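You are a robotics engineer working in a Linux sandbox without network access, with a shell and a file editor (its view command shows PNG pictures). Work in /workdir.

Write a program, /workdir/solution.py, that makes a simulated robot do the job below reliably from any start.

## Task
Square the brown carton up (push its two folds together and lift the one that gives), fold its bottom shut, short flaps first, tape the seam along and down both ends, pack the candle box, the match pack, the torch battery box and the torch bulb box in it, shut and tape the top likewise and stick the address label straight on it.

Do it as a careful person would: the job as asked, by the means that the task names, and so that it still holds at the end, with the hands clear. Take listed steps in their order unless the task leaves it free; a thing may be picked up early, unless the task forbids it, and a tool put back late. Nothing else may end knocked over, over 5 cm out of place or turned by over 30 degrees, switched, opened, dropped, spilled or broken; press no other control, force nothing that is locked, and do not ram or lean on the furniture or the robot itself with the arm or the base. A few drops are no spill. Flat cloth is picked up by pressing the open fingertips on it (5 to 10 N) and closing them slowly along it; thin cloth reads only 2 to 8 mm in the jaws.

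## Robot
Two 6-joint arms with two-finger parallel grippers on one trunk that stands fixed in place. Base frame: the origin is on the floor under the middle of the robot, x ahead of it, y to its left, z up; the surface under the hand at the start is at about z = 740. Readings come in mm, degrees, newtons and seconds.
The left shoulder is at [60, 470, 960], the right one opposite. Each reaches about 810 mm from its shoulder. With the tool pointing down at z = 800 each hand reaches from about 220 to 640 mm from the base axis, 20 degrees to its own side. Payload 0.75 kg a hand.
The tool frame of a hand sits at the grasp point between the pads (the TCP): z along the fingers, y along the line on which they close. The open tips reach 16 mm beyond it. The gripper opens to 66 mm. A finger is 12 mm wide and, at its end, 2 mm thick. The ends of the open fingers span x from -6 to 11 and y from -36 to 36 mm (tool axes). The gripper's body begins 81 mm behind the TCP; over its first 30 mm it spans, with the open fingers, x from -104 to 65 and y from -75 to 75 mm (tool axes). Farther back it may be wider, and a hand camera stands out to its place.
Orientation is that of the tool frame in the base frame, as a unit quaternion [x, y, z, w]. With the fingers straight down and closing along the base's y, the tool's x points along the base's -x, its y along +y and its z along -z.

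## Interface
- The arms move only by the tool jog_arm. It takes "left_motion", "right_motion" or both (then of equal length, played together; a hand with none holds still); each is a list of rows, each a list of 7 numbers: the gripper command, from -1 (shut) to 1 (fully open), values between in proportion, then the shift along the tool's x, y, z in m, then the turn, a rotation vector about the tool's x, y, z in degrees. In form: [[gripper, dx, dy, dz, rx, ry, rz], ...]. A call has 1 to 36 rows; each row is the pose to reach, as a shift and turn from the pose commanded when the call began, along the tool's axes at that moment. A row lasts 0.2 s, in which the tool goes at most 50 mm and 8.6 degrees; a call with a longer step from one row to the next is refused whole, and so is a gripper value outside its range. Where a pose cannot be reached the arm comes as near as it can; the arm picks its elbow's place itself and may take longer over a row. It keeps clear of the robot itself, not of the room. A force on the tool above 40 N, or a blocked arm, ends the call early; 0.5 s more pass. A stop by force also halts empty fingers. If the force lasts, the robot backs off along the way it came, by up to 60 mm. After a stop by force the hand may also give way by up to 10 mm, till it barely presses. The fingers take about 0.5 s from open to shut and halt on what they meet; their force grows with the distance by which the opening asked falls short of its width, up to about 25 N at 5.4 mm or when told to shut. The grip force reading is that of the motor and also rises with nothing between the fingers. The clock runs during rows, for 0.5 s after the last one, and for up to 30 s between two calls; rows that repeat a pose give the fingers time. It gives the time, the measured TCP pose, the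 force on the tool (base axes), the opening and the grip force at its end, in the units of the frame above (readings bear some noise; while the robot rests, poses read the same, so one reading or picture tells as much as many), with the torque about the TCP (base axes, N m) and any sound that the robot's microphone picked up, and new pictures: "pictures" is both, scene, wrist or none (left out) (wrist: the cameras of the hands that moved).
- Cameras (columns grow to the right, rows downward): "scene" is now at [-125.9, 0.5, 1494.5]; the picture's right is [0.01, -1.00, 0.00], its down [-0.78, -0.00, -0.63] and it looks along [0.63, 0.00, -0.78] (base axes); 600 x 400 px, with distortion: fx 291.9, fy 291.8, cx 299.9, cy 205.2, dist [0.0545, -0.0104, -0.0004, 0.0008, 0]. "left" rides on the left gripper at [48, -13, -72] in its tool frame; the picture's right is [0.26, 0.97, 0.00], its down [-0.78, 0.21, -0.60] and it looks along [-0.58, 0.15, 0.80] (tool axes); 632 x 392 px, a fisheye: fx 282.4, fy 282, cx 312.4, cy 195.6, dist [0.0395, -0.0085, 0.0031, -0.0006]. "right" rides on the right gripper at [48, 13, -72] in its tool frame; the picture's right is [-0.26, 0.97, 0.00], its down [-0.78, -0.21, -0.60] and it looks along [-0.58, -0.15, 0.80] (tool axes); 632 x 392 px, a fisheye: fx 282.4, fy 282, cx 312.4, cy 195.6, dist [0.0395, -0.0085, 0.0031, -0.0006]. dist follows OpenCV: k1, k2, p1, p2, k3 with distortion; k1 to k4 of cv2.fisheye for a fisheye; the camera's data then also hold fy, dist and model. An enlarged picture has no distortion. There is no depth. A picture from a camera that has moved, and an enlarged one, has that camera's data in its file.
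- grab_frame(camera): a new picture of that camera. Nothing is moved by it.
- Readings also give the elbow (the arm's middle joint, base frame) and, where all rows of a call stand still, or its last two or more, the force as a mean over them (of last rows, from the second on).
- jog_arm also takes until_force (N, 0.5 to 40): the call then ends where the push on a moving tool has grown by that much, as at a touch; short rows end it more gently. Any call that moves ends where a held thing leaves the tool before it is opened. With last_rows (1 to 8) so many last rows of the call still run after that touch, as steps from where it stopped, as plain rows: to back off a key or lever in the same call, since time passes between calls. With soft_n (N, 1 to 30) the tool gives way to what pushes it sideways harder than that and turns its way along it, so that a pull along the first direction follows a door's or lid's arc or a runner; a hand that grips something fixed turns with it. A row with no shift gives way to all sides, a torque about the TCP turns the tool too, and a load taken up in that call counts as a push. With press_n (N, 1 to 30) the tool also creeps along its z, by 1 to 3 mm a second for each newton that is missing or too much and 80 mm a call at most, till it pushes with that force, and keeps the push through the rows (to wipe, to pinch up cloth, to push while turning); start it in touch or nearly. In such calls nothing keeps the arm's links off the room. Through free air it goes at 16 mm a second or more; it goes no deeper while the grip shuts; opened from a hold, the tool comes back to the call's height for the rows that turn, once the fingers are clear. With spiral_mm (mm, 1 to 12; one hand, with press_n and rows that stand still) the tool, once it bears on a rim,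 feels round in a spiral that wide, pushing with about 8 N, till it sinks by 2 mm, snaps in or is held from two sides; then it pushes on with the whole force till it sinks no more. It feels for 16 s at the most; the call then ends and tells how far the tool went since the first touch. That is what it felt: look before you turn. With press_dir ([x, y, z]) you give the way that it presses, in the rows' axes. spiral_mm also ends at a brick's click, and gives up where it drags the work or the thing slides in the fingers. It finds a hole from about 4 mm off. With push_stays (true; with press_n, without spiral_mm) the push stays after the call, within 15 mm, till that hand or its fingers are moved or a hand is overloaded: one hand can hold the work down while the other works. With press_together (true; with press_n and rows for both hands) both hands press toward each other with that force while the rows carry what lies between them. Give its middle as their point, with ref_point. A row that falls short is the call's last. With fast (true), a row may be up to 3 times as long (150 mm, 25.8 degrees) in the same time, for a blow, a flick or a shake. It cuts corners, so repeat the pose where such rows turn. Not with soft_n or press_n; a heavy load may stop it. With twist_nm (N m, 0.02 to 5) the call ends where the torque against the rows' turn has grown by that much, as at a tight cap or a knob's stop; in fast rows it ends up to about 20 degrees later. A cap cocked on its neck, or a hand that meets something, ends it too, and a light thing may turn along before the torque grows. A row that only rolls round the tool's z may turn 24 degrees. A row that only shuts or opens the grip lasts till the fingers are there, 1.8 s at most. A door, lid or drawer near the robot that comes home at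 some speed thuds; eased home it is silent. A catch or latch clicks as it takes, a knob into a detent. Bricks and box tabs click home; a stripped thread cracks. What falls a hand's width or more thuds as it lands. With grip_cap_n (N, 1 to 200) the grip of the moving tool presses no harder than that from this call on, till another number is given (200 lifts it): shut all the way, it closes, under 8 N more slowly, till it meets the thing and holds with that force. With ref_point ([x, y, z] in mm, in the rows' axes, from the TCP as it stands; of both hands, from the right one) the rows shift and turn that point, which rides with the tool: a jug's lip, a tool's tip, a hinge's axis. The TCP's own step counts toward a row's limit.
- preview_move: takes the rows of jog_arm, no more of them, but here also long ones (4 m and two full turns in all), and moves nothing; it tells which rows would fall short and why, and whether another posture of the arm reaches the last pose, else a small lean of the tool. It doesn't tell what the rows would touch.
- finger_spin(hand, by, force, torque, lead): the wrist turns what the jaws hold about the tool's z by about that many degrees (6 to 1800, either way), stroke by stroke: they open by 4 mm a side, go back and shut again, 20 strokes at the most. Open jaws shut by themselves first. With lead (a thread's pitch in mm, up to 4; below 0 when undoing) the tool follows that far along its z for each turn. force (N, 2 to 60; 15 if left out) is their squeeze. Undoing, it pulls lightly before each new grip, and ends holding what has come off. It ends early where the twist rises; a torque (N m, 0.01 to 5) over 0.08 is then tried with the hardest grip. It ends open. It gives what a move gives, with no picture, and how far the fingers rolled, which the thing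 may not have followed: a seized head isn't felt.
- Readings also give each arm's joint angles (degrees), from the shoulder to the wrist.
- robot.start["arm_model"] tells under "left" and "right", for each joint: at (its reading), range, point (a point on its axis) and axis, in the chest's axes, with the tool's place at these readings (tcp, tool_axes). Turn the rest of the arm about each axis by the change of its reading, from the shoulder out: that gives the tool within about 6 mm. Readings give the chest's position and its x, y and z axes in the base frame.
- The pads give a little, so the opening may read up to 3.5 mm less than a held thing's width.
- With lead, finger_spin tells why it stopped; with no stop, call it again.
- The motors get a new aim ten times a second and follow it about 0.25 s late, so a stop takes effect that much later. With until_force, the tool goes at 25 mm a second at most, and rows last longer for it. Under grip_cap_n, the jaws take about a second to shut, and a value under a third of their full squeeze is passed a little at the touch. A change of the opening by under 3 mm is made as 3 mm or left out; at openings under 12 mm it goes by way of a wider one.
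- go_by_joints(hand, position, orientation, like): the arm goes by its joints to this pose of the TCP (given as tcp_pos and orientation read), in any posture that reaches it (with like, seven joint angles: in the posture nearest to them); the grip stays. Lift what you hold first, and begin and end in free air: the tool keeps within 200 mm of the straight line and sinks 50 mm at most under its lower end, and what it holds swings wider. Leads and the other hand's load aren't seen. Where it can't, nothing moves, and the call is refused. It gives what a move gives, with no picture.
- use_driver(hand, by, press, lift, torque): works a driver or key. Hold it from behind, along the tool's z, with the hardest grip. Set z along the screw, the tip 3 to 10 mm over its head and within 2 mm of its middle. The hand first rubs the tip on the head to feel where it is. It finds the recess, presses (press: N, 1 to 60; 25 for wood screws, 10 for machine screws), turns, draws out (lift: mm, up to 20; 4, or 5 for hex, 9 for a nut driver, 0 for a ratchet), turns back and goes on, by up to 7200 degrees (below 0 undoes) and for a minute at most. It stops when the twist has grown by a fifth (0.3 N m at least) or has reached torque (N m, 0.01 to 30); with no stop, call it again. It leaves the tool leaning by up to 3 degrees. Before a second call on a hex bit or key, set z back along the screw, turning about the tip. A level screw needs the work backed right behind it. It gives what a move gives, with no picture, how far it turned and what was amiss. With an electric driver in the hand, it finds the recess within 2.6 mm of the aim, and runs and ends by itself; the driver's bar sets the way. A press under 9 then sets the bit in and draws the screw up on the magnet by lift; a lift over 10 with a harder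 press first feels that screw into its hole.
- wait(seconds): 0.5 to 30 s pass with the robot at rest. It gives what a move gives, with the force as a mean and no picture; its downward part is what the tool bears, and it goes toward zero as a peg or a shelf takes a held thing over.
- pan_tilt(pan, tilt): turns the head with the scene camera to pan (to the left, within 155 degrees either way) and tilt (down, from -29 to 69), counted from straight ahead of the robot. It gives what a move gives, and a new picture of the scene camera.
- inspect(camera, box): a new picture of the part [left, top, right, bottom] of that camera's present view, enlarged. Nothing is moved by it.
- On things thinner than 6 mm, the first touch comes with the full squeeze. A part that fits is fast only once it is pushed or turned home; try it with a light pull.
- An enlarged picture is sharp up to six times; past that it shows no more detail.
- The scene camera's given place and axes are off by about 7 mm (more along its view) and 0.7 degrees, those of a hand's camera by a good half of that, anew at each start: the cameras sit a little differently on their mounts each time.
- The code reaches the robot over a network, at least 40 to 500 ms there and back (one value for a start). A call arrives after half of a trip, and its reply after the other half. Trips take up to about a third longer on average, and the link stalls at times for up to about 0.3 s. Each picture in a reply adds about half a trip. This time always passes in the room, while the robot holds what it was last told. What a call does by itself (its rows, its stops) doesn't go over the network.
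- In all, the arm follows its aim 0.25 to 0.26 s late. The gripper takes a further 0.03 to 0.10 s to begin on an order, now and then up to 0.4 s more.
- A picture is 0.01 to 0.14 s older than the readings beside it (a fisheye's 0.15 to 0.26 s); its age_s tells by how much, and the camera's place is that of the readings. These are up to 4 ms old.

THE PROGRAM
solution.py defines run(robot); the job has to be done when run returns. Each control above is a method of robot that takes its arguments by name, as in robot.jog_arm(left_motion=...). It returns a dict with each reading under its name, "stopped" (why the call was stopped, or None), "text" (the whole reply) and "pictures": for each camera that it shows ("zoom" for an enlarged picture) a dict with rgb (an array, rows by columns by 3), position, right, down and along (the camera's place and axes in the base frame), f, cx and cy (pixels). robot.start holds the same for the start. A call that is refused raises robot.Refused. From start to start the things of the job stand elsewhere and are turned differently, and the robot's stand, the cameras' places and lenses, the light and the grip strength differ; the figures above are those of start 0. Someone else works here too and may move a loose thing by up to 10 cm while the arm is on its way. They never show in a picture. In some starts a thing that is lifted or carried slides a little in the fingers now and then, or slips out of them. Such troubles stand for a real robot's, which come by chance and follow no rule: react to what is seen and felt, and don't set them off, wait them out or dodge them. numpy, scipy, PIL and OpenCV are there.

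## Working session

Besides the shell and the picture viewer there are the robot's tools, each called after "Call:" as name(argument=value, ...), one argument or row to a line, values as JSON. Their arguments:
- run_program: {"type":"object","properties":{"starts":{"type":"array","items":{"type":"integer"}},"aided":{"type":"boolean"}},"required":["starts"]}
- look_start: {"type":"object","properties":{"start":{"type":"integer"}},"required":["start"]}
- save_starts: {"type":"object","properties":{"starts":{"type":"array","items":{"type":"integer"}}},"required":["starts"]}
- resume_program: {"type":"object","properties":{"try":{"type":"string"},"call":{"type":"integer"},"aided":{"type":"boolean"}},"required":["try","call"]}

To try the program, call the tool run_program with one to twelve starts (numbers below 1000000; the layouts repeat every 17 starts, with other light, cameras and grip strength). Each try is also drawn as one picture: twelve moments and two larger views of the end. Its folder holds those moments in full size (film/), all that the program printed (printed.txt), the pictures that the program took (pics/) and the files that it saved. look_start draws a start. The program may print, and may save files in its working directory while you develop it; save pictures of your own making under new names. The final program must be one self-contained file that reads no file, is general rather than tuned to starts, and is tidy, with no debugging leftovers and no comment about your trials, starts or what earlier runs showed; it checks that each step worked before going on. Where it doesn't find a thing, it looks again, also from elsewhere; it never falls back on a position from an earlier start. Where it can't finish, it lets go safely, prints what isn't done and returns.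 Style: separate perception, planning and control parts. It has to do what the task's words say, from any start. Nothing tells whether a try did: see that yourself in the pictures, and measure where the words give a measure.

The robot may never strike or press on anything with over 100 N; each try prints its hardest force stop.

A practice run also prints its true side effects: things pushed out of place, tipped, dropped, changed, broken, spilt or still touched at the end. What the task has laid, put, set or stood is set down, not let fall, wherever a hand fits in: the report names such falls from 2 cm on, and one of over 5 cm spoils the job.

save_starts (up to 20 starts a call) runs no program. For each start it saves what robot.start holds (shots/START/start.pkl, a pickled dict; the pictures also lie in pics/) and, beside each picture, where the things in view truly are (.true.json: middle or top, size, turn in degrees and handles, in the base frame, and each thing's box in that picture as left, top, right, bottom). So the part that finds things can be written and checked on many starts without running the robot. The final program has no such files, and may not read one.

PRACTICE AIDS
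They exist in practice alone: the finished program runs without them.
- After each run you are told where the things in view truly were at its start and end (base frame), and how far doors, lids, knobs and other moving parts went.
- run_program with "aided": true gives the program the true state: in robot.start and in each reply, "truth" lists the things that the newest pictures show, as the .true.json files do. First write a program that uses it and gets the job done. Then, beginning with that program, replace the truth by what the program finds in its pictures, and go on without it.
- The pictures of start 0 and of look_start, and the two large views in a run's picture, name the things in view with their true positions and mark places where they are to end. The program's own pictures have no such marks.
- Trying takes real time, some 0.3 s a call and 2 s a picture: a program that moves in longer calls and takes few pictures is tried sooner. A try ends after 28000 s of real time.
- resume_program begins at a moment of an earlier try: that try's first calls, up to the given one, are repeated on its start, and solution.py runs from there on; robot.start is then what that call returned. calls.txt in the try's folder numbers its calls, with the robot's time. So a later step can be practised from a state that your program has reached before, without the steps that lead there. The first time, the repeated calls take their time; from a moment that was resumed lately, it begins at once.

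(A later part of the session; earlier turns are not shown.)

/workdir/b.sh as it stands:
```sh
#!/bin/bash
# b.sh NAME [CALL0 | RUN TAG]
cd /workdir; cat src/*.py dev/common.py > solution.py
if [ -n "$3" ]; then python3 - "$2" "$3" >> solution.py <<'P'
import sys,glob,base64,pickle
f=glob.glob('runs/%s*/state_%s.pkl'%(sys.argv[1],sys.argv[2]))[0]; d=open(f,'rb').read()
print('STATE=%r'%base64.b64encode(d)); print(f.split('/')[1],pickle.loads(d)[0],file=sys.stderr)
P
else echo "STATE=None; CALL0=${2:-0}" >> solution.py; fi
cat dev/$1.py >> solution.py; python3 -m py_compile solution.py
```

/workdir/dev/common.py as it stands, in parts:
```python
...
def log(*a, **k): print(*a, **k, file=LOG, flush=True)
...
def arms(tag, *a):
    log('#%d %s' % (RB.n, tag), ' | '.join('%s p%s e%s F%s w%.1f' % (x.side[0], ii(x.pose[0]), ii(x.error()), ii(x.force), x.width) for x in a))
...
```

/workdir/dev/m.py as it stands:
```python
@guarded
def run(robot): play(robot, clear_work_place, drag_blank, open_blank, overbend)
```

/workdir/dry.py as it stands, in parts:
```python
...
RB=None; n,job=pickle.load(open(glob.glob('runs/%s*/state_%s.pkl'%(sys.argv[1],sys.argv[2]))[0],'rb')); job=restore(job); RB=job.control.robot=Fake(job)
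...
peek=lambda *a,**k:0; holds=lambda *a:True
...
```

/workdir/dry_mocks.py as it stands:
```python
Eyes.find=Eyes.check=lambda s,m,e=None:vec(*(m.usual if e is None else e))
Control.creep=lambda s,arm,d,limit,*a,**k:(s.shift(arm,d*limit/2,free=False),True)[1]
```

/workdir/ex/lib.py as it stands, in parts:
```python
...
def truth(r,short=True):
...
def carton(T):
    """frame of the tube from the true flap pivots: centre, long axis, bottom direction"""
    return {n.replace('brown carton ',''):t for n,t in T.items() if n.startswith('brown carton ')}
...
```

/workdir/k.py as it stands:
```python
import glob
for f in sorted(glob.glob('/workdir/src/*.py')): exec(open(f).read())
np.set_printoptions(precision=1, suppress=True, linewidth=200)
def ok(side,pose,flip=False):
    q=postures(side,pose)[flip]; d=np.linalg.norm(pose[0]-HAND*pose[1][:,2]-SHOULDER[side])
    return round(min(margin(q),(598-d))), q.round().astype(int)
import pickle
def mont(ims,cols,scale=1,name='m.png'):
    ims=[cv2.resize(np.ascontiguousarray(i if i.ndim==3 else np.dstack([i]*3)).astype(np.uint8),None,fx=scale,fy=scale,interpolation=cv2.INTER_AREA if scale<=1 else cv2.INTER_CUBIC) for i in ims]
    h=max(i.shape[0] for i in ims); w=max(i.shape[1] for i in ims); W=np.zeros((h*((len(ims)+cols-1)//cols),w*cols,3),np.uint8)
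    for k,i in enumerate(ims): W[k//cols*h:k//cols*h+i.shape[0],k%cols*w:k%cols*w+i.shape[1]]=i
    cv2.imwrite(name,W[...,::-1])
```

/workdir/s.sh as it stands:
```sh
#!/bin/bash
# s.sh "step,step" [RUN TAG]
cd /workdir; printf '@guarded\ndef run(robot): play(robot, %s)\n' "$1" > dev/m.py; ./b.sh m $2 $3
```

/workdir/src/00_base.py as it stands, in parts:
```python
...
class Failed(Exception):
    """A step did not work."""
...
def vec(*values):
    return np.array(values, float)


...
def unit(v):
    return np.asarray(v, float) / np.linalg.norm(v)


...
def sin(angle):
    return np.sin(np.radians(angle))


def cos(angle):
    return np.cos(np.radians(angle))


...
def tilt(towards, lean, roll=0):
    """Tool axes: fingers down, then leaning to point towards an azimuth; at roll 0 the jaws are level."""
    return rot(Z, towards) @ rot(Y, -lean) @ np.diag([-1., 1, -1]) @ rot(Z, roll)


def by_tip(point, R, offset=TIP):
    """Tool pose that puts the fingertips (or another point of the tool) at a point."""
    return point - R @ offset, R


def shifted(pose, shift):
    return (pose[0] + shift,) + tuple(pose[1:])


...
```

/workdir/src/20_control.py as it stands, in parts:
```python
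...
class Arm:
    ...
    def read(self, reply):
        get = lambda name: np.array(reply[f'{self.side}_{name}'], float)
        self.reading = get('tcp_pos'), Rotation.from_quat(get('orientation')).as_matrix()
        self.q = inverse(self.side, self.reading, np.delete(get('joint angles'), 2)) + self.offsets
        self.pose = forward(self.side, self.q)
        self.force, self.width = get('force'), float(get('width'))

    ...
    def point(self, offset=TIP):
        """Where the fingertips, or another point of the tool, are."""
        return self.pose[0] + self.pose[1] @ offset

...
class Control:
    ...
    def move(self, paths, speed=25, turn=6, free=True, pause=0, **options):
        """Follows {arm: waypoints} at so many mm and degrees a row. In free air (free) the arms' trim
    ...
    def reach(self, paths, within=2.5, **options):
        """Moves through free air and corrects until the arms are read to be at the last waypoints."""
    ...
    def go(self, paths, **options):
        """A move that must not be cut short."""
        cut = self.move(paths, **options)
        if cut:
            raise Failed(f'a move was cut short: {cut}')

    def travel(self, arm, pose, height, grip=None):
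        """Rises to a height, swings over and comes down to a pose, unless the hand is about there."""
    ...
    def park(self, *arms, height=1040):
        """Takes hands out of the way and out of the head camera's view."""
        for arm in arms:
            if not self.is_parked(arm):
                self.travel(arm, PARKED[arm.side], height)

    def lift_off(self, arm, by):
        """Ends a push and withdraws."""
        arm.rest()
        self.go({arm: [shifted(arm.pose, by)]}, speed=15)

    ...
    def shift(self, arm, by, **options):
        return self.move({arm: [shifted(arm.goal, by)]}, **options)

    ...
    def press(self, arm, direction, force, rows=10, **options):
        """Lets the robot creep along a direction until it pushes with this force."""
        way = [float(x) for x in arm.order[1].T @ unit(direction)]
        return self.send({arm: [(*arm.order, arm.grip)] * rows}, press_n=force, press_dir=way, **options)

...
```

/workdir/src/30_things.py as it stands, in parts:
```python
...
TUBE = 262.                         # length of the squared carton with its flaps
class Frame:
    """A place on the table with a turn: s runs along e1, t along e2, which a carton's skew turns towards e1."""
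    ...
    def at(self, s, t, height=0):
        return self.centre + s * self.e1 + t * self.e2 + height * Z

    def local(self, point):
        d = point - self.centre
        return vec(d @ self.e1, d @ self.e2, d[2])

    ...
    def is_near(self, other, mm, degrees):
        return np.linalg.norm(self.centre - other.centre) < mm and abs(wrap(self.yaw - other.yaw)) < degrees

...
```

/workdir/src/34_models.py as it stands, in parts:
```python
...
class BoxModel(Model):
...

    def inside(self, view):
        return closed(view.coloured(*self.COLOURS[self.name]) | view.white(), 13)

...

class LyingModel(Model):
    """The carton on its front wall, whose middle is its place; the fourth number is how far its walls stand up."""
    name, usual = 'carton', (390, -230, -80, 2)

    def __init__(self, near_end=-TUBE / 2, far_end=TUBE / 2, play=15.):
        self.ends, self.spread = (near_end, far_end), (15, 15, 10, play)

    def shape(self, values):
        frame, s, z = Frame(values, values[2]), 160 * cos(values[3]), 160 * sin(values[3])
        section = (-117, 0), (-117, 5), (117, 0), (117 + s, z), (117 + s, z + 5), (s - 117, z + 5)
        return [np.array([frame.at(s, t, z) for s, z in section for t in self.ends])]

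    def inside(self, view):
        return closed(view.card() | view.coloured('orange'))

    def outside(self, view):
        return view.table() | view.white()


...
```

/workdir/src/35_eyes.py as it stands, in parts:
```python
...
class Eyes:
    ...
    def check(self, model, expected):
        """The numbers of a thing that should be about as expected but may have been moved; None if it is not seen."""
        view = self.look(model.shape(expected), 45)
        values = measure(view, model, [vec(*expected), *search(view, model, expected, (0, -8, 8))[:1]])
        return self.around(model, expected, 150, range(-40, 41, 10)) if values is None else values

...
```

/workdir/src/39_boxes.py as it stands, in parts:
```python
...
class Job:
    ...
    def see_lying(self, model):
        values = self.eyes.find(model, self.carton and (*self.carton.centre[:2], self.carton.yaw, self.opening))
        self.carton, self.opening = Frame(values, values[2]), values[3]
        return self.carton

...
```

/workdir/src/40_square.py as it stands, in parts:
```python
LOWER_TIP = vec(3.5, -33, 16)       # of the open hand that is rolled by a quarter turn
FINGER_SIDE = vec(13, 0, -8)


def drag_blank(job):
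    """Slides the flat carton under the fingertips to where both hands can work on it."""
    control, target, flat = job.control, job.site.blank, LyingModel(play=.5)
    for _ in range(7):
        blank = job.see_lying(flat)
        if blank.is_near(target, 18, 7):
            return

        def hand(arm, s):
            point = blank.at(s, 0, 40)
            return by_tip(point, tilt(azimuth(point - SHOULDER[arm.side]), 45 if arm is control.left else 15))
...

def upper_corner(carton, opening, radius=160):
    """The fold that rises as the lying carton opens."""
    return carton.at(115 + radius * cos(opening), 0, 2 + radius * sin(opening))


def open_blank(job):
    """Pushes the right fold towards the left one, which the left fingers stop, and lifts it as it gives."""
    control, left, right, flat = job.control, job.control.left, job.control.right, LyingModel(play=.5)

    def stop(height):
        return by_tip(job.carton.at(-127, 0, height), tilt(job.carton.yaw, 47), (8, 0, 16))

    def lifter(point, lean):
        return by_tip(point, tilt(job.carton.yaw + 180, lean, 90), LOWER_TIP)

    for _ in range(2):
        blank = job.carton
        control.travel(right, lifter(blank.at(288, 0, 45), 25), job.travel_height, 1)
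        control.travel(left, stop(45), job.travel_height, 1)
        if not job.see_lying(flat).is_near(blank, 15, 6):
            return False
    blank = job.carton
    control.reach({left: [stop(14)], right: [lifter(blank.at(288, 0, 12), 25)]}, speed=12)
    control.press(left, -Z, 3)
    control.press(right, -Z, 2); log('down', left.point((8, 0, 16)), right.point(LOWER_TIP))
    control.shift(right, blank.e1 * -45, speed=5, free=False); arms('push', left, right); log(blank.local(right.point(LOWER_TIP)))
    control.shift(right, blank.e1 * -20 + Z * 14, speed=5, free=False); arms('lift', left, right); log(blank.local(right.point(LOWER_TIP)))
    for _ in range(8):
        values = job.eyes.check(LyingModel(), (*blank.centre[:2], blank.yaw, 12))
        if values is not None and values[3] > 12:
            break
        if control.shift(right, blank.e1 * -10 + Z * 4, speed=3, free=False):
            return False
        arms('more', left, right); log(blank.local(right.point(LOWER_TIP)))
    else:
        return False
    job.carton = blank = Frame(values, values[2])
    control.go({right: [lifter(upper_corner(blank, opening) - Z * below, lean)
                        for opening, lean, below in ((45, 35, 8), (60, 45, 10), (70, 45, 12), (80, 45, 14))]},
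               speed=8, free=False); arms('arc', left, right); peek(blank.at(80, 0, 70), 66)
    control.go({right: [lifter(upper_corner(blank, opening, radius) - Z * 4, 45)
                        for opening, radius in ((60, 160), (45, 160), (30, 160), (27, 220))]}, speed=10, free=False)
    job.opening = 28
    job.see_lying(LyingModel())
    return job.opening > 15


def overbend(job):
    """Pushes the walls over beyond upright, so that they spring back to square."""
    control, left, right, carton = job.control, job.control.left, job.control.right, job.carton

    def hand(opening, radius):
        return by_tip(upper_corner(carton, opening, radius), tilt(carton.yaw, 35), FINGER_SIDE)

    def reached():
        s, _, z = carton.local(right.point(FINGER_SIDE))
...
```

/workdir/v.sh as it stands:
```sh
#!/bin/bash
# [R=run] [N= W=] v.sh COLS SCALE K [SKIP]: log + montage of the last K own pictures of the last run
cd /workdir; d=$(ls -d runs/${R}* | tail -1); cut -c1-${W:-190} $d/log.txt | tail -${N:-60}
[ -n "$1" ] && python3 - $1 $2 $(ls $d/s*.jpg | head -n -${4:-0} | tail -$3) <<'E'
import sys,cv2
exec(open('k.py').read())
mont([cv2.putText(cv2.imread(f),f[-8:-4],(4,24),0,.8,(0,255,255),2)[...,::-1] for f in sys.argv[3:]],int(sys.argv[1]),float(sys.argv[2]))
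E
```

```bash
cd /workdir && N=70 ./v.sh 3 .6 6
```

```text
calibration 30 0.45 2.8 [ -0.2   0.8   0.5  -8.6   5.4 -23.1] [ 0.7  0.1  0.4 -1.7 -1.9  0.2] [ 0.3  0.1 -0.5 -1.2  0.9 -1.2]
   #41 see tape gun (441,-628,-8) q0.52 0.03 | (442,-627,769) -6.0 t0
   #44 see address label (541,87,-95) q0.95 0.00 | (541,89,815) -95.0 t0
   #48 see candle box (290,44,-2) q1.00 0.00 | (289,45,758) -2.0 t0
   #51 see torch bulb box (465,219,-185) q1.00 0.03 | (463,220,757) -5.0 t0
   #54 see match pack (526,-60,-89) q0.83 0.03 | (525,-58,755) 92.0 t0
   #57 see torch battery box (398,57,-83) q0.99 0.01 | (397,58,755) -83.0 t0
== surveyed @57
work [ 355. -190.  740.] [ 188.7 -983.4] [963.1 379.2]
   #59 see candle box (290,44,-2) q0.82 0.00 | (289,45,758) -2.0 t0
#63 took candle box l p(289,45,769) e(-1,2,1) F(2,-6,5) w49.7
#68 set l p(300,340,769) e(0,0,0) F(1,0,3) w49.7
   #73 see match pack (527,-60,-89) q0.58 0.05 | (525,-58,755) 92.0 t0
#80 took match pack r p(524,-60,760) e(0,0,-2) F(2,3,2) w50.4
#84 set r p(266,71,761) e(-1,-2,-2) F(-3,-8,4) w50.4
   #89 see match pack (268,73,-21) q0.52 0.03 | (267,73,755) 160.0 t0
#95 took match pack l p(267,72,760) e(-1,0,-2) F(2,-5,5) w50.4
#100 set l p(439,320,765) e(-2,0,1) F(0,1,3) w50.4
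== clear_work_place @103
   #106 see carton (330,-268,-90,2) q0.53 0.01 | bw=178; carton (330,-265,742) y-90 t0; lw=2; gun (442,-627,769) y-6 t0
   #108 see carton (330,-268,-89,2) q0.44 0.01 | bw=178; carton (330,-265,742) y-90 t0; lw=2; gun (442,-627,769) y-6 t0
   #110 see carton (330,-268,-89,2) q0.44 0.01 | bw=178; carton (330,-265,742) y-90 t0; lw=2; gun (442,-627,769) y-6 t0
   #114 see carton (330,-268,-90,2) q0.53 0.01 | bw=178; carton (330,-265,742) y-90 t0; lw=2; gun (442,-627,769) y-6 t0
#118 dragged r p(356,-320,772) e(0,-4,0) F(-7,-6,7) w0.0
   #120 see carton (355,-241,-90,1) q0.63 0.01 | bw=178; carton (355,-238,742) y-90 t0; lw=2; gun (442,-627,769) y-6 t0
== drag_blank @120
   #123 see carton (355,-241,-90,1) q0.66 0.01 | bw=178; carton (355,-238,742) y-90 t0; lw=2; gun (442,-627,769) y-6 t0
   #126 see carton (355,-241,-90,1) q0.66 0.01 | bw=178; carton (355,-238,742) y-90 t0; lw=2; gun (442,-627,769) y-6 t0
down [ 356.1 -113.8  740.7] [ 357.6 -528.7  745.5]
#130 push l p(356,-107,757) e(0,0,0) F(-7,13,10) w65.5 | r p(359,-484,776) e(-1,-24,2) F(8,-15,-5) w66.0
[266.9  -1.    8.2]
#131 lift l p(357,-106,757) e(1,1,0) F(-6,17,14) w66.0 | r p(364,-482,790) e(3,-42,2) F(6,-27,-5) w66.0
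[265.    3.5  22.3]
   #132 see carton (360,-234,-89,5) q0.89 0.01 | bw=178; carton (359,-230,746) y-89 t2; lw=2; gun (442,-627,769) y-6 t0
#133 more l p(364,-102,757) e(8,5,0) F(-5,18,14) w66.0 | r p(367,-478,795) e(6,-47,3) F(6,-28,-2) w66.0
[260.8   6.4  27.8]
   #134 see carton (368,-229,-89,6) q0.83 0.01 | bw=177; carton (366,-225,748) y-90 t3; lw=2
  !#135 stopped in row 4 (right hand): the arm was blocked (hand on something outside); the commanded pose is now the  []
== open_blank @135
  !#137 stopped in row 2 (right hand): the force on the tool passed its limit at 41 N (the readings are from after the []
(job); mark(step.__name__, job)
                       ~~~~^^^^^
  File "solution.py", line 1320, in overbend
    control.go({right: [hand(opening, 156) for opening in np.linspace(job.opening, 62, 4)]}, speed=6, free=False); arms('arc %d' % reached(), left, right); peek(carton.at(30, 0, 70), 66)
    ~~~~~~~~~~^^^^^^^^^^^^^^^^^^^^^^^^^^^^^^^^^^^^^^^^^^^^^^^^^^^^^^^^^^^^^^^^^^^^^^^^^^^^^^^^^^^^^^^^^^^^^^^^^^^
  File "solution.py", line 304, in go
    raise Failed(f'a move was cut short: {cut}')
<run_path>.Failed: a move was cut short: stopped in row 2 (right hand): the force on the tool passed its limit at 41 N (the readings are from after the stop); the commanded pose is now the m
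```

View /workdir/m.png

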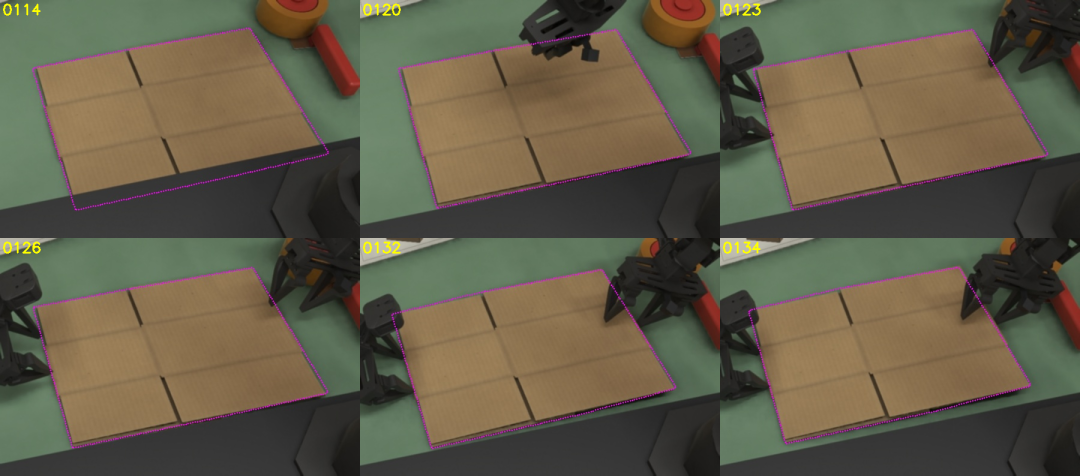

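```bash
cd /workdir && ls ex; cat ex/e4.py | head -60; echo ------; cat ex/overbend.py | head -60; ls runs | head -30; cat runs/016*/printed.txt | cut -c1-220 | tail -40
```

```text
e1.py
e10.py
e11.py
e12.py
e13.py
e14.py
e15.py
e16.py
e17.py
e18.py
e19.py
e2.py
e20.py
e21.py
e22.py
e23.py
e24.py
e25.py
e26.py
e3.py
e4.py
e5.py
e6.py
e7.py
e8.py
e9.py
lib.py
overbend.py
def run(robot):
    b=Bot(robot)
    b.head(-25,50)
    c=A(330,-265,740); yaw=-90; e1=Rz(yaw)[:,0]
    m=c+e1*80+Z*30
    b.path({'right':[(m+Z*100,DOWN,1),(m+Z*5,DOWN,1)]},hold=2); touch(b,'right',f=5)
    b.by('right',A(70,15,0),v=8,press_n=5,press_dir=pdir(b,'right',-Z)); b.rep('drag',['right']); b.sync('right'); b.by('right',Z*60)
    T=truth(b.zoom_at(c+e1*80,70)); c=A(*T['brown carton']['centre'][:2],740); yaw=T['brown carton']['yaw']; e1=Rz(yaw)[:,0]
    RL=tilt(yaw,47); RR=lambda t: tilt(yaw+180,t,90); LOW=(0,-33,16)
    pl=tip(c-e1*128+Z*2,RL); pr=tip(c+e1*288+Z*3,RR(25),LOW)
    b.path({'left':[(pl+Z*150,RL,1),(pl+Z*22,RL,1)],'right':[(pr+Z*100,RR(25),1),(pr+Z*12,RR(25),1)]},hold=2); b.rep('above')
    r=touch(b,'left',f=3); touch(b,'right',f=2); b.rep('down')
    pl=b.cmd['left'][0]; pr=b.cmd['right'][0]
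    b.go('right',pr-e1*45+Z*2,v=5); b.rep('push')
    b.by('right',Z*20-e1*20,v=5); b.rep('lift'); T=truth(b.zoom_at(c+e1*80,70))
    for k in range(6):
        if T['brown carton left wall']['now']>8: break
        b.by('right',-e1*10+Z*4,v=3); b.rep('push'); T=truth(b.zoom_at(c+e1*80,70))
    else: return
    c=A(*T['brown carton']['centre'][:2],740)
    C=lambda t: c+e1*(115+160*np.cos(np.radians(t)))+Z*(160*np.sin(np.radians(t)))
    for t,k,d in ((45,35,4),(60,45,6),(70,45,8),(80,45,10)):
        b.go('right',tip(C(t)-Z*d,RR(k),LOW),RR(k),v=8); b.rep('arc%d'%t); T=truth(b.zoom_at(c+e1*80+Z*70,60))
------
def run(robot):
    b=Bot(robot); e1=A(0,-1,0); c=A(318,-243,740)
    RR=lambda t: tilt(90,t,90); LOW=(0,-33,16)
    b.cmd['right']=(A(322,-382,931),RR(45))
    b.head(-25,52); look=lambda: truth(b.zoom_at(c+e1*30+Z*70,66))
    robot.wait(seconds=30); robot.wait(seconds=30); look()
    W=lambda t,r: c+e1*(115+r*np.cos(np.radians(t)))+Z*(r*np.sin(np.radians(t)))
    b.path({'right':[(tip(W(t,160),RR(45),LOW),RR(45),None) for t in (60,45,30)]+[(tip(W(27,220),RR(45),LOW),RR(45),None)]},v=10); b.rep('back'); T=look()
    c=A(*T['brown carton']['centre'][:2],742); t0=T['brown carton left wall']['now']
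    RB=tilt(-90,35); BAR=(13,0,-8)
    bar=lambda t,r=162: (tip(W(t,r),RB,BAR),RB,1)
    p=bar(t0)[0]
    print(ik('right',p,RB))
    b.path({'right':[(p+e1*25+Z*110,tilt(90,0,90),1),(p+e1*25+Z*90,RB,1),(p+e1*18,RB,1)]},v=15); b.rep('near'); look()
    b.path({'right':[bar(t0,156)]+[bar(t,156) for t in (40,50,60)]},v=6); b.rep('60'); look()
    def arc(t1,t2,f):
        tm=np.radians((t1+t2)/2); d=-(e1*np.cos(tm)+Z*np.sin(tm))
        b.by('right',W(t2,160)-W(t1,160),v=4,hold=3,press_n=f,press_dir=pdir(b,'right',d)); b.rep('arc%d'%t2); b.sync('right'); return look()
    T=arc(60,78,6); t=T['brown carton left wall']['now']
    T=arc(t,88,10)
    touch(b,'right',f=12,n=4,push_stays=True); b.rep('press')
    pl=b.pose('left')[0]; b.sync('left')
    b.path({'left':[(pl-e1*20+Z*30,None,None),(pl-e1*200+Z*200,None,None)]},v=15); b.rep('left off'); T=look()
    t=T['brown carton left wall']['now']
    if t<60: return
    T=arc(t,108,10)
    c=A(*T['brown carton']['centre'][:2],742); t=T['brown carton left wall']['now']
    if t<95: return
    p0=b.cmd['right'][0]-W(t,160)
    for ths in ((120,130),(138,145)):
        b.path({'right':[(p0+W(t,158),None,None) for t in ths]},v=6); b.rep('arc %d'%ths[-1],['right']); look()
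    b.path({'right':[(p0+W(t,r),None,None) for t,r in ((130,162),(110,168),(90,175),(75,230))]},v=10); b.rep('off'); look()
    robot.wait(seconds=20); look()
002_start0
003_start0
004_start0
005_start10
006_start10
007_start10
008_start0
009_start0
010_start0
011_start0
012_start0
013_start0
014_start10
015_start7
016_start7
017_start7
018_start7
019_start0
020_start7
021_start7
022_start7
023_start7
024_start7
025_start7
026_start7
027_start7
028_start7
029_start7
030_start7
031_start7
left_orientation: [0.652, 0.653, -0.273, 0.27]
left_force: [-5.0, 8.1, 7.3]
left_mean force: [-5.49, 9.79, 6.84]
left_wrist_torque: [0.05, 0.35, -0.25]
left_width: 66.0
left_finger_force: 0.0
left_joint angles: [59.6, 56.9, 0.0, 67.5, 56.7, 25.5, -76.4]
left_elbow: [203.9, 225.1, 1074.0]
right_tcp_pos: [334.5, -557.8, 772.5]
right_orientation: [-0.682, 0.682, 0.184, 0.191]
right_force: [1.3, -1.3, 3.4]
right_mean force: [1.36, -1.82, 3.64]
right_wrist_torque: [0.15, 0.09, 0.14]
right_width: 66.0
right_finger_force: 0.0
right_joint angles: [-34.8,
#4 down t=13.2 | L p(329,-130,764) dp(0,0,0) dR(0,0,0) F(-5,8,6) w66.0 | R p(334,-557,765) dp(0,0,0) dR(0,0,0) F(0,0,4) w66.0
#5 push t=16.3 | L p(346,-138,764) dp(0,0,0) dR(0,0,0) F(-2,4,2) w66.0 | R p(335,-550,763) dp(0,0,0) dR(0,0,0) F(-1,0,2) w66.0 STOP stopped in row 10 (left hand): the force on the tool passed its limit 
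#6 lift t=18.0 | L p(346,-138,764) dp(0,0,0) dR(0,0,0) F(2,-3,0) w66.0 | R p(334,-550,779) dp(-2,0,-4) dR(0,1,0) F(2,-2,-8) w66.0
   TRUTH carton [337, -263, 746] y-90 t2; bw=178; lw=2; gun [442, -627, 769] y-6 t0
#8 push t=20.1 | L p(347,-140,767) dp(2,2,3) dR(0,0,0) F(-8,16,6) w66.0 | R p(335,-548,784) dp(0,-6,-3) dR(0,0,0) F(5,-8,-6) w66.0
   TRUTH carton [338, -262, 748] y-90 t3; bw=178; lw=2; gun [442, -627, 769] y-6 t0
#10 push t=22.2 | L p(353,-141,768) dp(8,5,3) dR(0,-1,0) F(-10,22,8) w66.0 | R p(335,-548,788) dp(-1,-14,-3) dR(-1,0,0) F(6,-14,-4) w66.0
   TRUTH carton [343, -263, 749] y-90 t4; bw=177; lw=2; gun [442, -627, 769] y-6 t0
#12 push t=24.4 | L p(357,-141,768) dp(12,9,4) dR(0,-1,0) F(-12,26,10) w66.0 | R p(337,-548,794) dp(2,-22,-1) dR(-2,-1,-1) F(5,-19,-4) w66.0
   TRUTH carton [347, -263, 750] y-91 t4; bw=177; lw=2; gun [442, -627, 769] y-6 t0
#14 push t=26.5 | L p(365,-141,768) dp(19,13,4) dR(0,-1,0) F(-11,29,12) w66.0 | R p(338,-545,798) dp(2,-27,-1) dR(-2,-2,-1) F(4,-22,-3) w66.0
   TRUTH carton [352, -264, 742] y-92 t0; bw=165; lw=14; gun [442, -627, 769] y-6 t0
#16 arc t=31.6 | L p(360,-128,770) dp(31,12,7) dR(-1,-1,2) F(5,6,8) w65.8 | R p(356,-454,900) dp(4,-15,1) dR(-1,-1,-1) F(5,-9,7) w66.0
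   TRUTH carton [352, -254, 742] y-90 t0; bw=117; lw=62
#18 left off t=36.3 | L p(327,71,961) dp(-1,0,-2) dR(0,0,0) F(7,-9,-2) w66.0 | R p(354,-442,900) dp(1,-2,1) dR(0,0,0) F(2,-1,3) w66.0
   TRUTH carton [332, -202, 757] y-89 t8; bw=144; lw=35; gun [442, -627, 769] y-6 t0
#20 arc 90 t=39.8 | R p(352,-387,906) dp(0,-2,-3) dR(0,1,0) F(9,-2,-2) w66.0
   TRUTH carton [334, -152, 742] y-90 t0; bw=164; lw=15; rbf=0; gun [442, -627, 769] y-6 t0
#22 arc 110 t=43.3 | R p(352,-334,900) dp(0,-4,1) dR(0,0,0) F(-1,-1,3) w66.0
   TRUTH carton [334, -152, 742] y-90 t0; bw=164; lw=15; rbf=0
#24 arc 140 t=47.8 | R p(349,-267,850) dp(-3,-5,-1) dR(-1,1,0) F(-6,-3,2) w66.0
   TRUTH carton [334, -152, 742] y-90 t0; bw=164; lw=15; rbf=0
#26 off t=52.9 | L p(327,71,961) dp(-2,1,-2) dR(0,0,0) F(8,-8,-3) w66.0 | R p(349,-421,896) dp(-3,1,-6) dR(0,1,0) F(1,1,-6) w66.0
   TRUTH carton [334, -152, 742] y-90 t0; bw=164; lw=15; rbf=0; gun [442, -627, 769] y-6 t0
```

```bash
cd /workdir
python3 - <<'E'
import re
f='src/40_square.py'; s=open(f).read()
a=s.index('def open_blank'); b=s.index('def overbend')
s=s[:a]+'''def open_blank(job):
    """Pushes the right fold towards the left one, which the left fingers stop, and lifts it as it gives.
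    The thin edges of the fingertips meet both folds at half their height, where they give most easily."""
    control, left, right, flat = job.control, job.control.left, job.control.right, LyingModel(play=.5)

    def stop(height):
        return by_tip(job.carton.at(-124, 0, height), tilt(job.carton.yaw, 38, 90))

    def lifter(point, lean):
        return by_tip(point, tilt(job.carton.yaw + 180, lean, 90), LOWER_TIP)

    for _ in range(2):
        blank = job.carton
        control.travel(right, lifter(blank.at(288, 0, 45), 25), job.travel_height, 1)
        control.travel(left, stop(45), job.travel_height, -1)
        if not job.see_lying(flat).is_near(blank, 15, 6):
            return False
    blank = job.carton
    control.reach({left: [stop(8)], right: [lifter(blank.at(286, 0, 8.5), 25)]}, speed=12, within=1)
    control.press(left, -Z, 5); log('down', left.point(), right.point(LOWER_TIP))
    control.shift(right, blank.e1 * -28, speed=5, free=False); arms('push', left, right); log(blank.local(right.point(LOWER_TIP)))
    control.shift(right, blank.e1 * -6 + Z * 20, speed=5, free=False); arms('lift', left, right); log(blank.local(right.point(LOWER_TIP)))
    for _ in range(8):
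        values = job.eyes.check(LyingModel(), (*blank.centre[:2], blank.yaw, 12))
        if RB.truth['left wall']['now'] > 6:
            break
        if control.shift(right, blank.e1 * -6 + Z * 2, speed=3, free=False):
            return False
        arms('more', left, right); log(blank.local(right.point(LOWER_TIP)))
    else:
        return False
    job.carton = blank = Frame(values, values[2])
    control.go({right: [lifter(upper_corner(blank, opening) - Z * below, lean)
                        for opening, lean, below in ((45, 35, 8), (60, 45, 10), (70, 45, 12), (80, 45, 14))]},
               speed=8, free=False); arms('arc', left, right); peek(blank.at(80, 0, 70), 66)
    control.go({right: [lifter(upper_corner(blank, opening, radius) - Z * 4, 45)
                        for opening, radius in ((60, 160), (45, 160), (30, 160), (27, 220))]}, speed=10, free=False)
    job.opening = 28
    job.see_lying(LyingModel())
    return job.opening > 15


'''+s[b:]
open(f,'w').write(s)
E
python3 - <<'E'
exec(open('/workdir/k.py').read())
for yaw in (-90,-78,-66):
  for x in (355,380):
    c=Frame((x,-235),yaw)
    print(yaw,x,[ok('left',by_tip(c.at(-124,0,3),tilt(yaw,38,r))) for r in (90,-90)])
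E
python3 dry.py 078 drag_blank overbend 'job.opening=28'; ./s.sh open_blank 078 drag_blank
```

```text
-90 355 [(13, array([  57,   57,   66,   41,   31, -154])), (13, array([56, 57, 65, 41, 31, 26]))]
-90 380 [(11, array([  55,   59,   60,   39,   34, -153])), (10, array([54, 60, 59, 39, 35, 27]))]
-78 355 [(17, array([  62,   53,   75,   32,   18, -133])), (17, array([62, 53, 74, 32, 19, 46]))]
-78 380 [(15, array([  60,   55,   70,   32,   22, -134])), (15, array([59, 55, 69, 32, 22, 45]))]
-66 355 [(18, array([ 68,  52,  77,  -6,  14, -83])), (18, array([68, 52, 77, -4, 14, 96]))]
-66 380 [(17, array([ 66,  53,  73,   1,  16, -91])), (17, array([65, 53, 73,  2, 16, 87]))]
   overbend:114 {('left', 'inner'): (188, array([  0, -32, 115,  11,  71, -21]))}
overbend None 12078_start7 120
```

```bash
cd /workdir && sed -i 's/tilt(job.carton.yaw, 38, 90))/tilt(job.carton.yaw, 38, -90))/' src/40_square.py && ./s.sh open_blank 078 drag_blank
```

```text
078_start7 120
```

Call:
resume_program(
  try="078_start7",
  call=120,
  aided=true,
)

```text
start 7: the program ran to its end; ended at 309 s after 22 calls; force stops 0; side effects: gp carton is still touched; picture: runs/079_start7/film.png
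truly, at the start (base frame, mm): brown carton middle [330.0, -265.0, 742.0], turned -90.0 degrees; candle box middle [289.0, 45.0, 758.0], turned -2.0 degrees; brown carton inside top [285.0, -265.0, 823.0], turned -90.0 degrees; match pack middle [525.0, -58.0, 755.0], turned 92.0 degrees; torch battery box middle [397.0, 58.0, 755.0], turned -83.0 degrees; torch bulb box middle [463.0, 220.0, 757.0], turned -5.0 degrees; address label middle [541.0, 89.0, 815.0], turned -95.0 degrees; brown carton left wall middle [330.0, -230.0, 748.0], turned to 2.0 degrees (shut 90.0, open 0.0); brown carton left top flap middle [417.0, -231.0, 748.0], turned to 0.0 degrees (shut 90.0, open 0.0); brown carton left bottom flap middle [243.0, -230.0, 748.0], turned to 0.0 degrees (shut 90.0, open 0.0); brown carton front top flap middle [421.0, -266.0, 742.0], turned to 0.0 degrees (shut 90.0, open 0.0); brown carton front bottom flap middle [238.0, -265.0, 742.0], turned to 0.0 degrees (shut 90.0, open 0.0); label feeder middle [566.0, 87.0, 777.0], turned -95.0 degrees; brown carton back wall middle [328.0, -425.0, 751.0], turned to 178.0 degrees (shut 90.0, open 0.0); brown carton back top flap middle [420.0, -426.0, 751.0], turned to 0.0 degrees (shut 90.0, open 0.0); brown carton back bottom flap middle [237.0, -425.0, 751.0], turned to 0.0 degrees (shut 90.0, open 0.0)
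truly, at the end (base frame, mm): brown carton middle [357.0, -231.0, 742.0], turned -91.0 degrees; candle box middle [299.0, 341.0, 758.0], turned 92.0 degrees; brown carton inside top [313.0, -230.0, 823.0], turned -91.0 degrees; match pack middle [435.0, 321.0, 755.0], turned -81.0 degrees; torch battery box middle [397.0, 58.0, 755.0], turned -83.0 degrees; torch bulb box middle [463.0, 220.0, 757.0], turned -5.0 degrees; address label middle [541.0, 89.0, 815.0], turned -95.0 degrees; brown carton left wall middle [358.0, -188.0, 778.0], turned to 24.2 degrees (shut 90.0, open 0.0); brown carton left top flap middle [446.0, -190.0, 778.0], turned to 0.0 degrees (shut 90.0, open 0.0); brown carton left bottom flap middle [271.0, -186.0, 778.0], turned to 0.0 degrees (shut 90.0, open 0.0); brown carton right wall middle [353.0, -420.0, 775.0], turned to 24.2 degrees (shut 90.0, open 0.0); brown carton front top flap middle [449.0, -233.0, 742.0], turned to 0.0 degrees (shut 90.0, open 0.0); brown carton front bottom flap middle [266.0, -229.0, 742.0], turned to 0.0 degrees (shut 90.0, open 0.0); brown carton back wall middle [354.0, -377.0, 811.0], turned to 155.8 degrees (shut 90.0, open 0.0); brown carton right top flap middle [440.0, -422.0, 775.0], turned to -0.0 degrees (shut 90.0, open 0.0); red tape gun middle [442.0, -627.0, 769.0], turned -6.0 degrees
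truly, parts that move: brown carton left wall turns from 90 (shut) to 0 (open) degrees: 2 at the start, 2 to 77.5 on the way, 24.2 at the end; brown carton left top flap turns from 90 (shut) to 0 (open) degrees: 0 at the start, 0 to 0 on the way, 0 at the end; brown carton left bottom flap turns from 90 (shut) to 0 (open) degrees: 0 at the start, 0 to 0 on the way, 0 at the end; brown carton front top flap turns from 90 (shut) to 0 (open) degrees: 0 at the start, 0 to 0 on the way, 0 at the end; brown carton front bottom flap turns from 90 (shut) to 0 (open) degrees: 0 at the start, 0 to 0 on the way, 0 at the end; brown carton back wall turns from 90 (shut) to 0 (open) degrees: 178 at the start, 102.5 to 178 on the way, 155.8 at the end; brown carton back top flap turns from 90 (shut) to 0 (open) degrees: 0 at the start, 0 to 0 on the way, 0 at the end; brown carton back bottom flap turns from 90 (shut) to 0 (open) degrees: 0 at the start, 0 to 0 on the way, 0 at the end
```

```bash
cd /workdir && N=40 ./v.sh 3 .6 3
```

```text
   #123 see carton (355,-241,-90,1) q0.65 0.01 | bw=178; carton (355,-238,742) y-90 t0; lw=2; gun (442,-627,769) y-6 t0
   #126 see carton (355,-241,-90,1) q0.68 0.01 | bw=178; carton (355,-238,742) y-90 t0; lw=2; gun (442,-627,769) y-6 t0
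down [ 353.7 -119.3  740.8] [ 356.2 -527.   749.9]
#132 push l p(356,-109,753) e(0,0,0) F(-6,10,10) w0.0 | r p(362,-486,776) e(3,-10,-1) F(7,-9,-4) w66.0
[268.3   2.7   8.2]
#133 lift l p(356,-109,753) e(0,0,0) F(-8,13,11) w0.0 | r p(360,-484,798) e(1,-15,1) F(6,-11,-6) w66.0
[267.2   0.5  30.3]
   #134 see carton (356,-236,-90,6) q0.72 0.01 | bw=178; carton (354,-232,748) y-91 t3; lw=2; gun (442,-627,769) y-6 t0
#135 more l p(357,-109,753) e(1,0,0) F(-8,14,13) w0.0 | r p(360,-484,799) e(0,-20,0) F(1,-14,-5) w66.0
[266.6   0.1  30.9]
   #136 see carton (356,-236,-90,6) q0.71 0.01 | bw=178; carton (354,-232,748) y-91 t3; lw=2; gun (442,-627,769) y-6 t0
#137 more l p(359,-108,753) e(3,1,0) F(-8,16,13) w0.0 | r p(362,-481,801) e(3,-23,0) F(3,-17,-3) w66.0
[263.8   2.1  33.5]
   #138 see carton (357,-233,-90,11) q0.78 0.01 | bw=168; carton (357,-231,742) y-91 t0; lw=11
#139 arc l p(361,-107,753) e(5,3,0) F(-4,10,8) w0.0 | r p(365,-374,934) e(5,-10,14) F(1,-10,25) w63.1
   #140 [] bw=102; carton (359,-231,743) y-91 t0; lw=77; rw=77
   #142 see carton (357,-233,-91,24) q0.83 0.01 | bw=155; carton (357,-231,742) y-91 t0; lw=24; gun (442,-627,769) y-6 t0
== open_blank @142
```

```bash
cd /workdir
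python3 - <<'E'
f='src/40_square.py'; s=open(f).read()
s=s.replace("FINGER_SIDE = vec(13, 0, -8)\n","")
a=s.index('def upper_corner')
s=s[:a]+'''def rising_fold(carton, opening, radius=160):
    """The fold that rises as the lying carton opens."""
    return carton.at(115 + radius * cos(opening), 0, 3.5 + radius * sin(opening))


def lifting(carton, point, lean=25):
    return by_tip(point, tilt(carton.yaw + 180, lean, 90), LOWER_TIP)


def squeeze_folds(job):
    """Pushes the right fold towards the left one, which the left fingers stop, and lifts it until it gives.
    The thin edges of the fingertips meet both folds at half their height, where they give most easily."""
    control, left, right = job.control, job.control.left, job.control.right

    def stop(height):
        return by_tip(job.carton.at(-124, 0, height), tilt(job.carton.yaw, 38, -90))

    blank = job.carton
    control.travel(right, lifting(blank, blank.at(288, 0, 45)), job.travel_height, 1)
    control.travel(left, stop(45), job.travel_height, -1)
    if not job.see_lying(LyingModel(play=(.5, .5))).is_near(blank, 15, 6):
        return False
    blank = job.carton
    control.reach({left: [stop(8)], right: [lifting(blank, blank.at(286, 0, 9))]}, speed=12, within=1.5)
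    control.press(left, -Z, 5); log('down', left.point(), right.point(LOWER_TIP))
    control.shift(right, blank.e1 * -28, speed=5, free=False); arms('push', left, right); log(blank.local(right.point(LOWER_TIP)))
    for step in [blank.e1 * -14 + Z * 28] + [blank.e1 * -7 + Z * 2] * 6:
        if control.shift(right, step, speed=4, free=False):
            break
        arms('more', left, right); log(blank.local(right.point(LOWER_TIP)))
        values = job.eyes.check(LyingModel(play=(10, 5)), (*blank.centre[:2], blank.yaw, 8, 2))
        if values is not None and values[3] > 8:
            job.carton = Frame(values, values[2])
            return True
    return False


def overbend(job):
    """Takes the fold that gave up and over, so far beyond upright that the walls spring back to square."""
    control, left, right, carton = job.control, job.control.left, job.control.right, job.carton

    def reached():
        s, _, z = carton.local(right.point(LOWER_TIP)) - carton.local(rising_fold(carton, 0, 0))
        return np.degrees(np.arctan2(z, s))

    def press_on(opening, force):
        """Moves on along the arc while pressing on the wall, which keeps the carton from sliding."""
        start = reached()
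        inward = rising_fold(carton, 0, 0) - rising_fold(carton, (start + opening) / 2)
        right.goal = right.pose
        control.shift(right, rising_fold(carton, opening) - rising_fold(carton, start), speed=4, free=False, pause=3,
                      press_n=force, press_dir=[float(x) for x in right.order[1].T @ unit(inward)])
        arms('arc %d' % reached(), left, right); peek(carton.at(30, 0, 70), 66)

    control.go({right: [lifting(carton, rising_fold(carton, opening, radius), lean)
                        for opening, radius, lean in ((25, 145, 28), (45, 150, 32), (60, 153, 35), (75, 156, 35))]},
               speed=8, free=False); arms('arc %d' % reached(), left, right); peek(carton.at(30, 0, 70), 66)
    press_on(90, 12)
    control.press(right, -Z, 14, 4, push_stays=True)
    control.lift_off(left, Z * 30 - carton.e1 * 20)
    control.go({left: [shifted(left.pose, Z * 170 - carton.e1 * 150)]})
    press_on(108, 12)
    start, start_pose = rising_fold(carton, reached()), right.pose

    def onward(*places):
        return [shifted(start_pose, rising_fold(carton, *place) - start) for place in places]

    control.move({right: onward((120, 158), (130, 158), (136, 158))}, speed=6, free=False); arms('arc %d' % reached(), right); peek(carton.at(30, 0, 70), 66)
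    control.go({right: onward((125, 164), (110, 170), (90, 178), (75, 230))}, speed=10, free=False)
    job.opening = 85


def square_up(job):
    control = job.control
    for _ in range(4):
        drag_blank(job)
        if squeeze_folds(job):
            overbend(job)
        else:
            control.lift_off(control.right, job.carton.e1 * 30)
            control.lift_off(control.left, Z * 40)
        control.park(control.right, control.left)
        job.see_lying(LyingModel())
        if job.opening > 70:
            return
    raise Failed('the carton could not be squared up')
'''
s=s.replace("flat = job.control, job.site.blank, LyingModel(play=.5)","flat = job.control, job.site.blank, LyingModel(play=(.5, .5))")
open(f,'w').write(s)
f='src/34_models.py'; s=open(f).read()
a=s.index('class LyingModel'); b=s.index('    def inside',a)
s=s[:a]+'''class LyingModel(Model):
    """The carton on its front wall, whose middle is its place; then come how far its walls stand up
    and how far it is tipped over its left fold."""
    name, usual = 'carton', (390, -230, -80, 2, 0)

    def __init__(self, near_end=-TUBE / 2, far_end=TUBE / 2, play=(15, .5)):
        self.ends, self.spread = (near_end, far_end), (15, 15, 10, *play)

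    def shape(self, values):
        frame, s, z = Frame(values, values[2]), 160 * cos(values[3]), 160 * sin(values[3])
        section = (-117, 0), (-117, 5), (117, 0), (117 + s, z), (117 + s, z + 5), (s - 117, z + 5)
        return [np.array([frame.at(s, t, z + (s + 117) * sin(values[4])) for s, z in section for t in self.ends])]

'''+s[b:]
open(f,'w').write(s)
f='src/39_boxes.py'; s=open(f).read()
s=s.replace("self.carton.yaw, self.opening))","self.carton.yaw, self.opening, 0))")
open(f,'w').write(s)
E
./s.sh square_up 078 drag_blank
```

```text
078_start7 120
```

Call:
resume_program(
  try="078_start7",
  call=120,
  aided=true,
)

```text
start 7: the program ran to its end; ended at 330 s after 26 calls; force stops 0; side effects: none; picture: runs/080_start7/film.png
truly, at the start (base frame, mm): brown carton middle [330.0, -265.0, 742.0], turned -90.0 degrees; candle box middle [289.0, 45.0, 758.0], turned -2.0 degrees; brown carton inside top [285.0, -265.0, 823.0], turned -90.0 degrees; match pack middle [525.0, -58.0, 755.0], turned 92.0 degrees; torch battery box middle [397.0, 58.0, 755.0], turned -83.0 degrees; torch bulb box middle [463.0, 220.0, 757.0], turned -5.0 degrees; address label middle [541.0, 89.0, 815.0], turned -95.0 degrees; brown carton left wall middle [330.0, -230.0, 748.0], turned to 2.0 degrees (shut 90.0, open 0.0); brown carton left top flap middle [417.0, -231.0, 748.0], turned to 0.0 degrees (shut 90.0, open 0.0); brown carton left bottom flap middle [243.0, -230.0, 748.0], turned to 0.0 degrees (shut 90.0, open 0.0); brown carton front top flap middle [421.0, -266.0, 742.0], turned to 0.0 degrees (shut 90.0, open 0.0); brown carton front bottom flap middle [238.0, -265.0, 742.0], turned to 0.0 degrees (shut 90.0, open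 0.0); label feeder middle [566.0, 87.0, 777.0], turned -95.0 degrees; brown carton back wall middle [328.0, -425.0, 751.0], turned to 178.0 degrees (shut 90.0, open 0.0); brown carton back top flap middle [420.0, -426.0, 751.0], turned to 0.0 degrees (shut 90.0, open 0.0); brown carton back bottom flap middle [237.0, -425.0, 751.0], turned to 0.0 degrees (shut 90.0, open 0.0)
truly, at the end (base frame, mm): brown carton middle [363.0, -249.0, 742.0], turned -91.0 degrees; candle box middle [299.0, 341.0, 758.0], turned 92.0 degrees; match pack middle [435.0, 321.0, 755.0], turned -81.0 degrees; torch battery box middle [397.0, 58.0, 755.0], turned -83.0 degrees; torch bulb box middle [463.0, 220.0, 757.0], turned -5.0 degrees; address label middle [541.0, 89.0, 815.0], turned -95.0 degrees; brown carton right wall middle [360.0, -375.0, 823.0], turned to 83.6 degrees (shut 90.0, open 0.0); brown carton right bottom flap middle [273.0, -372.0, 823.0], turned to -0.0 degrees (shut 90.0, open 0.0); brown carton right top flap middle [447.0, -377.0, 823.0], turned to -0.0 degrees (shut 90.0, open 0.0); brown carton back wall middle [363.0, -267.0, 904.0], turned to 96.4 degrees (shut 90.0, open 0.0); brown carton back bottom flap middle [271.0, -264.0, 904.0], turned to 0.0 degrees (shut 90.0, open 0.0); brown carton back top flap middle [454.0, -269.0, 904.0], turned to 0.0 degrees (shut 90.0, open 0.0); red tape gun middle [442.0, -627.0, 769.0], turned -6.0 degrees; brown carton front bottom flap middle [272.0, -247.0, 742.0], turned to 0.0 degrees (shut 90.0, open 0.0); brown carton front top flap middle [454.0, -251.0, 742.0], turned to 0.0 degrees (shut 90.0, open 0.0); brown carton left wall middle [366.0, -141.0, 823.0], turned to 83.6 degrees (shut 90.0, open 0.0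)
truly, parts that move: brown carton left wall turns from 90 (shut) to 0 (open) degrees: 2 at the start, 2 to 135 on the way, 83.6 at the end; brown carton left top flap turns from 90 (shut) to 0 (open) degrees: 0 at the start, 0 to 0 on the way, 0 at the end; brown carton left bottom flap turns from 90 (shut) to 0 (open) degrees: 0 at the start, 0 to 0 on the way, 0 at the end; brown carton front top flap turns from 90 (shut) to 0 (open) degrees: 0 at the start, 0 to 0 on the way, 0 at the end; brown carton front bottom flap turns from 90 (shut) to 0 (open) degrees: 0 at the start, 0 to 0 on the way, 0 at the end; brown carton back wall turns from 90 (shut) to 0 (open) degrees: 178 at the start, 45 to 178 on the way, 96.4 at the end; brown carton back top flap turns from 90 (shut) to 0 (open) degrees: 0 at the start, 0 to 0 on the way, 0 at the end; brown carton back bottom flap turns from 90 (shut) to 0 (open) degrees: 0 at the start, 0 to 0 on the way, 0 at the end
```

```bash
cd /workdir && N=40 ./v.sh 3 .6 6
```

```text
   #121 see carton (356,-242,-90,1,0) q0.65 0.01 | bw=178; carton (355,-238,742) y-90 t0; lw=2; gun (442,-627,769) y-6 t0
   #124 see carton (356,-242,-90,1,0) q0.66 0.01 | bw=178; carton (355,-238,742) y-90 t0; lw=2; gun (442,-627,769) y-6 t0
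down [ 355.6 -117.4  740.7] [ 358.  -527.5  748.9]
#129 push l p(358,-108,753) e(0,0,0) F(-9,13,9) w0.0 | r p(362,-484,778) e(2,-7,1) F(7,-7,-6) w66.0
[265.5   1.6  10. ]
#130 more l p(361,-106,753) e(3,1,0) F(-10,16,10) w0.0 | r p(362,-480,806) e(1,-17,1) F(7,-13,-6) w66.0
[261.9   1.2  38.4]
   #131 see carton (357,-233,-90,9,1) q0.79 0.01 | bw=173; carton (357,-229,746) y-91 t2; lw=7
#132 arc 72 l p(362,-106,753) e(4,2,0) F(-9,14,10) w0.0 | r p(364,-378,929) e(4,-8,3) F(1,-4,-1) w65.9
   #133 [] bw=107; carton (357,-230,742) y-91 t0; lw=72; rw=72
#134 arc 86 l p(362,-106,753) e(4,2,0) F(-8,14,8) w0.0 | r p(373,-339,937) e(0,0,0) F(-4,-7,13) w65.0
   #135 [] bw=92; carton (362,-231,743) y-89 t1; lw=87; rw=87
#139 arc 112 l p(360,59,960) e(-3,1,-1) F(9,-8,-2) w0.0 | r p(371,-269,925) e(0,0,0) F(-1,2,13) w63.4
   #140 [] bw=67; carton (362,-231,742) y-89 t0; lw=112; rw=112
#141 arc 131 r p(377,-229,891) e(6,-13,4) F(-9,-9,21) w64.4
   #142 [] bw=45; carton (370,-243,742) y-90 t0; lw=135; rw=135
   #146 see carton (363,-250,-92,84,0) q0.96 0.01 | bw=96; carton (363,-249,742) y-91 t0; gun (442,-627,769) y-6 t0; rw=83
== square_up @146
```

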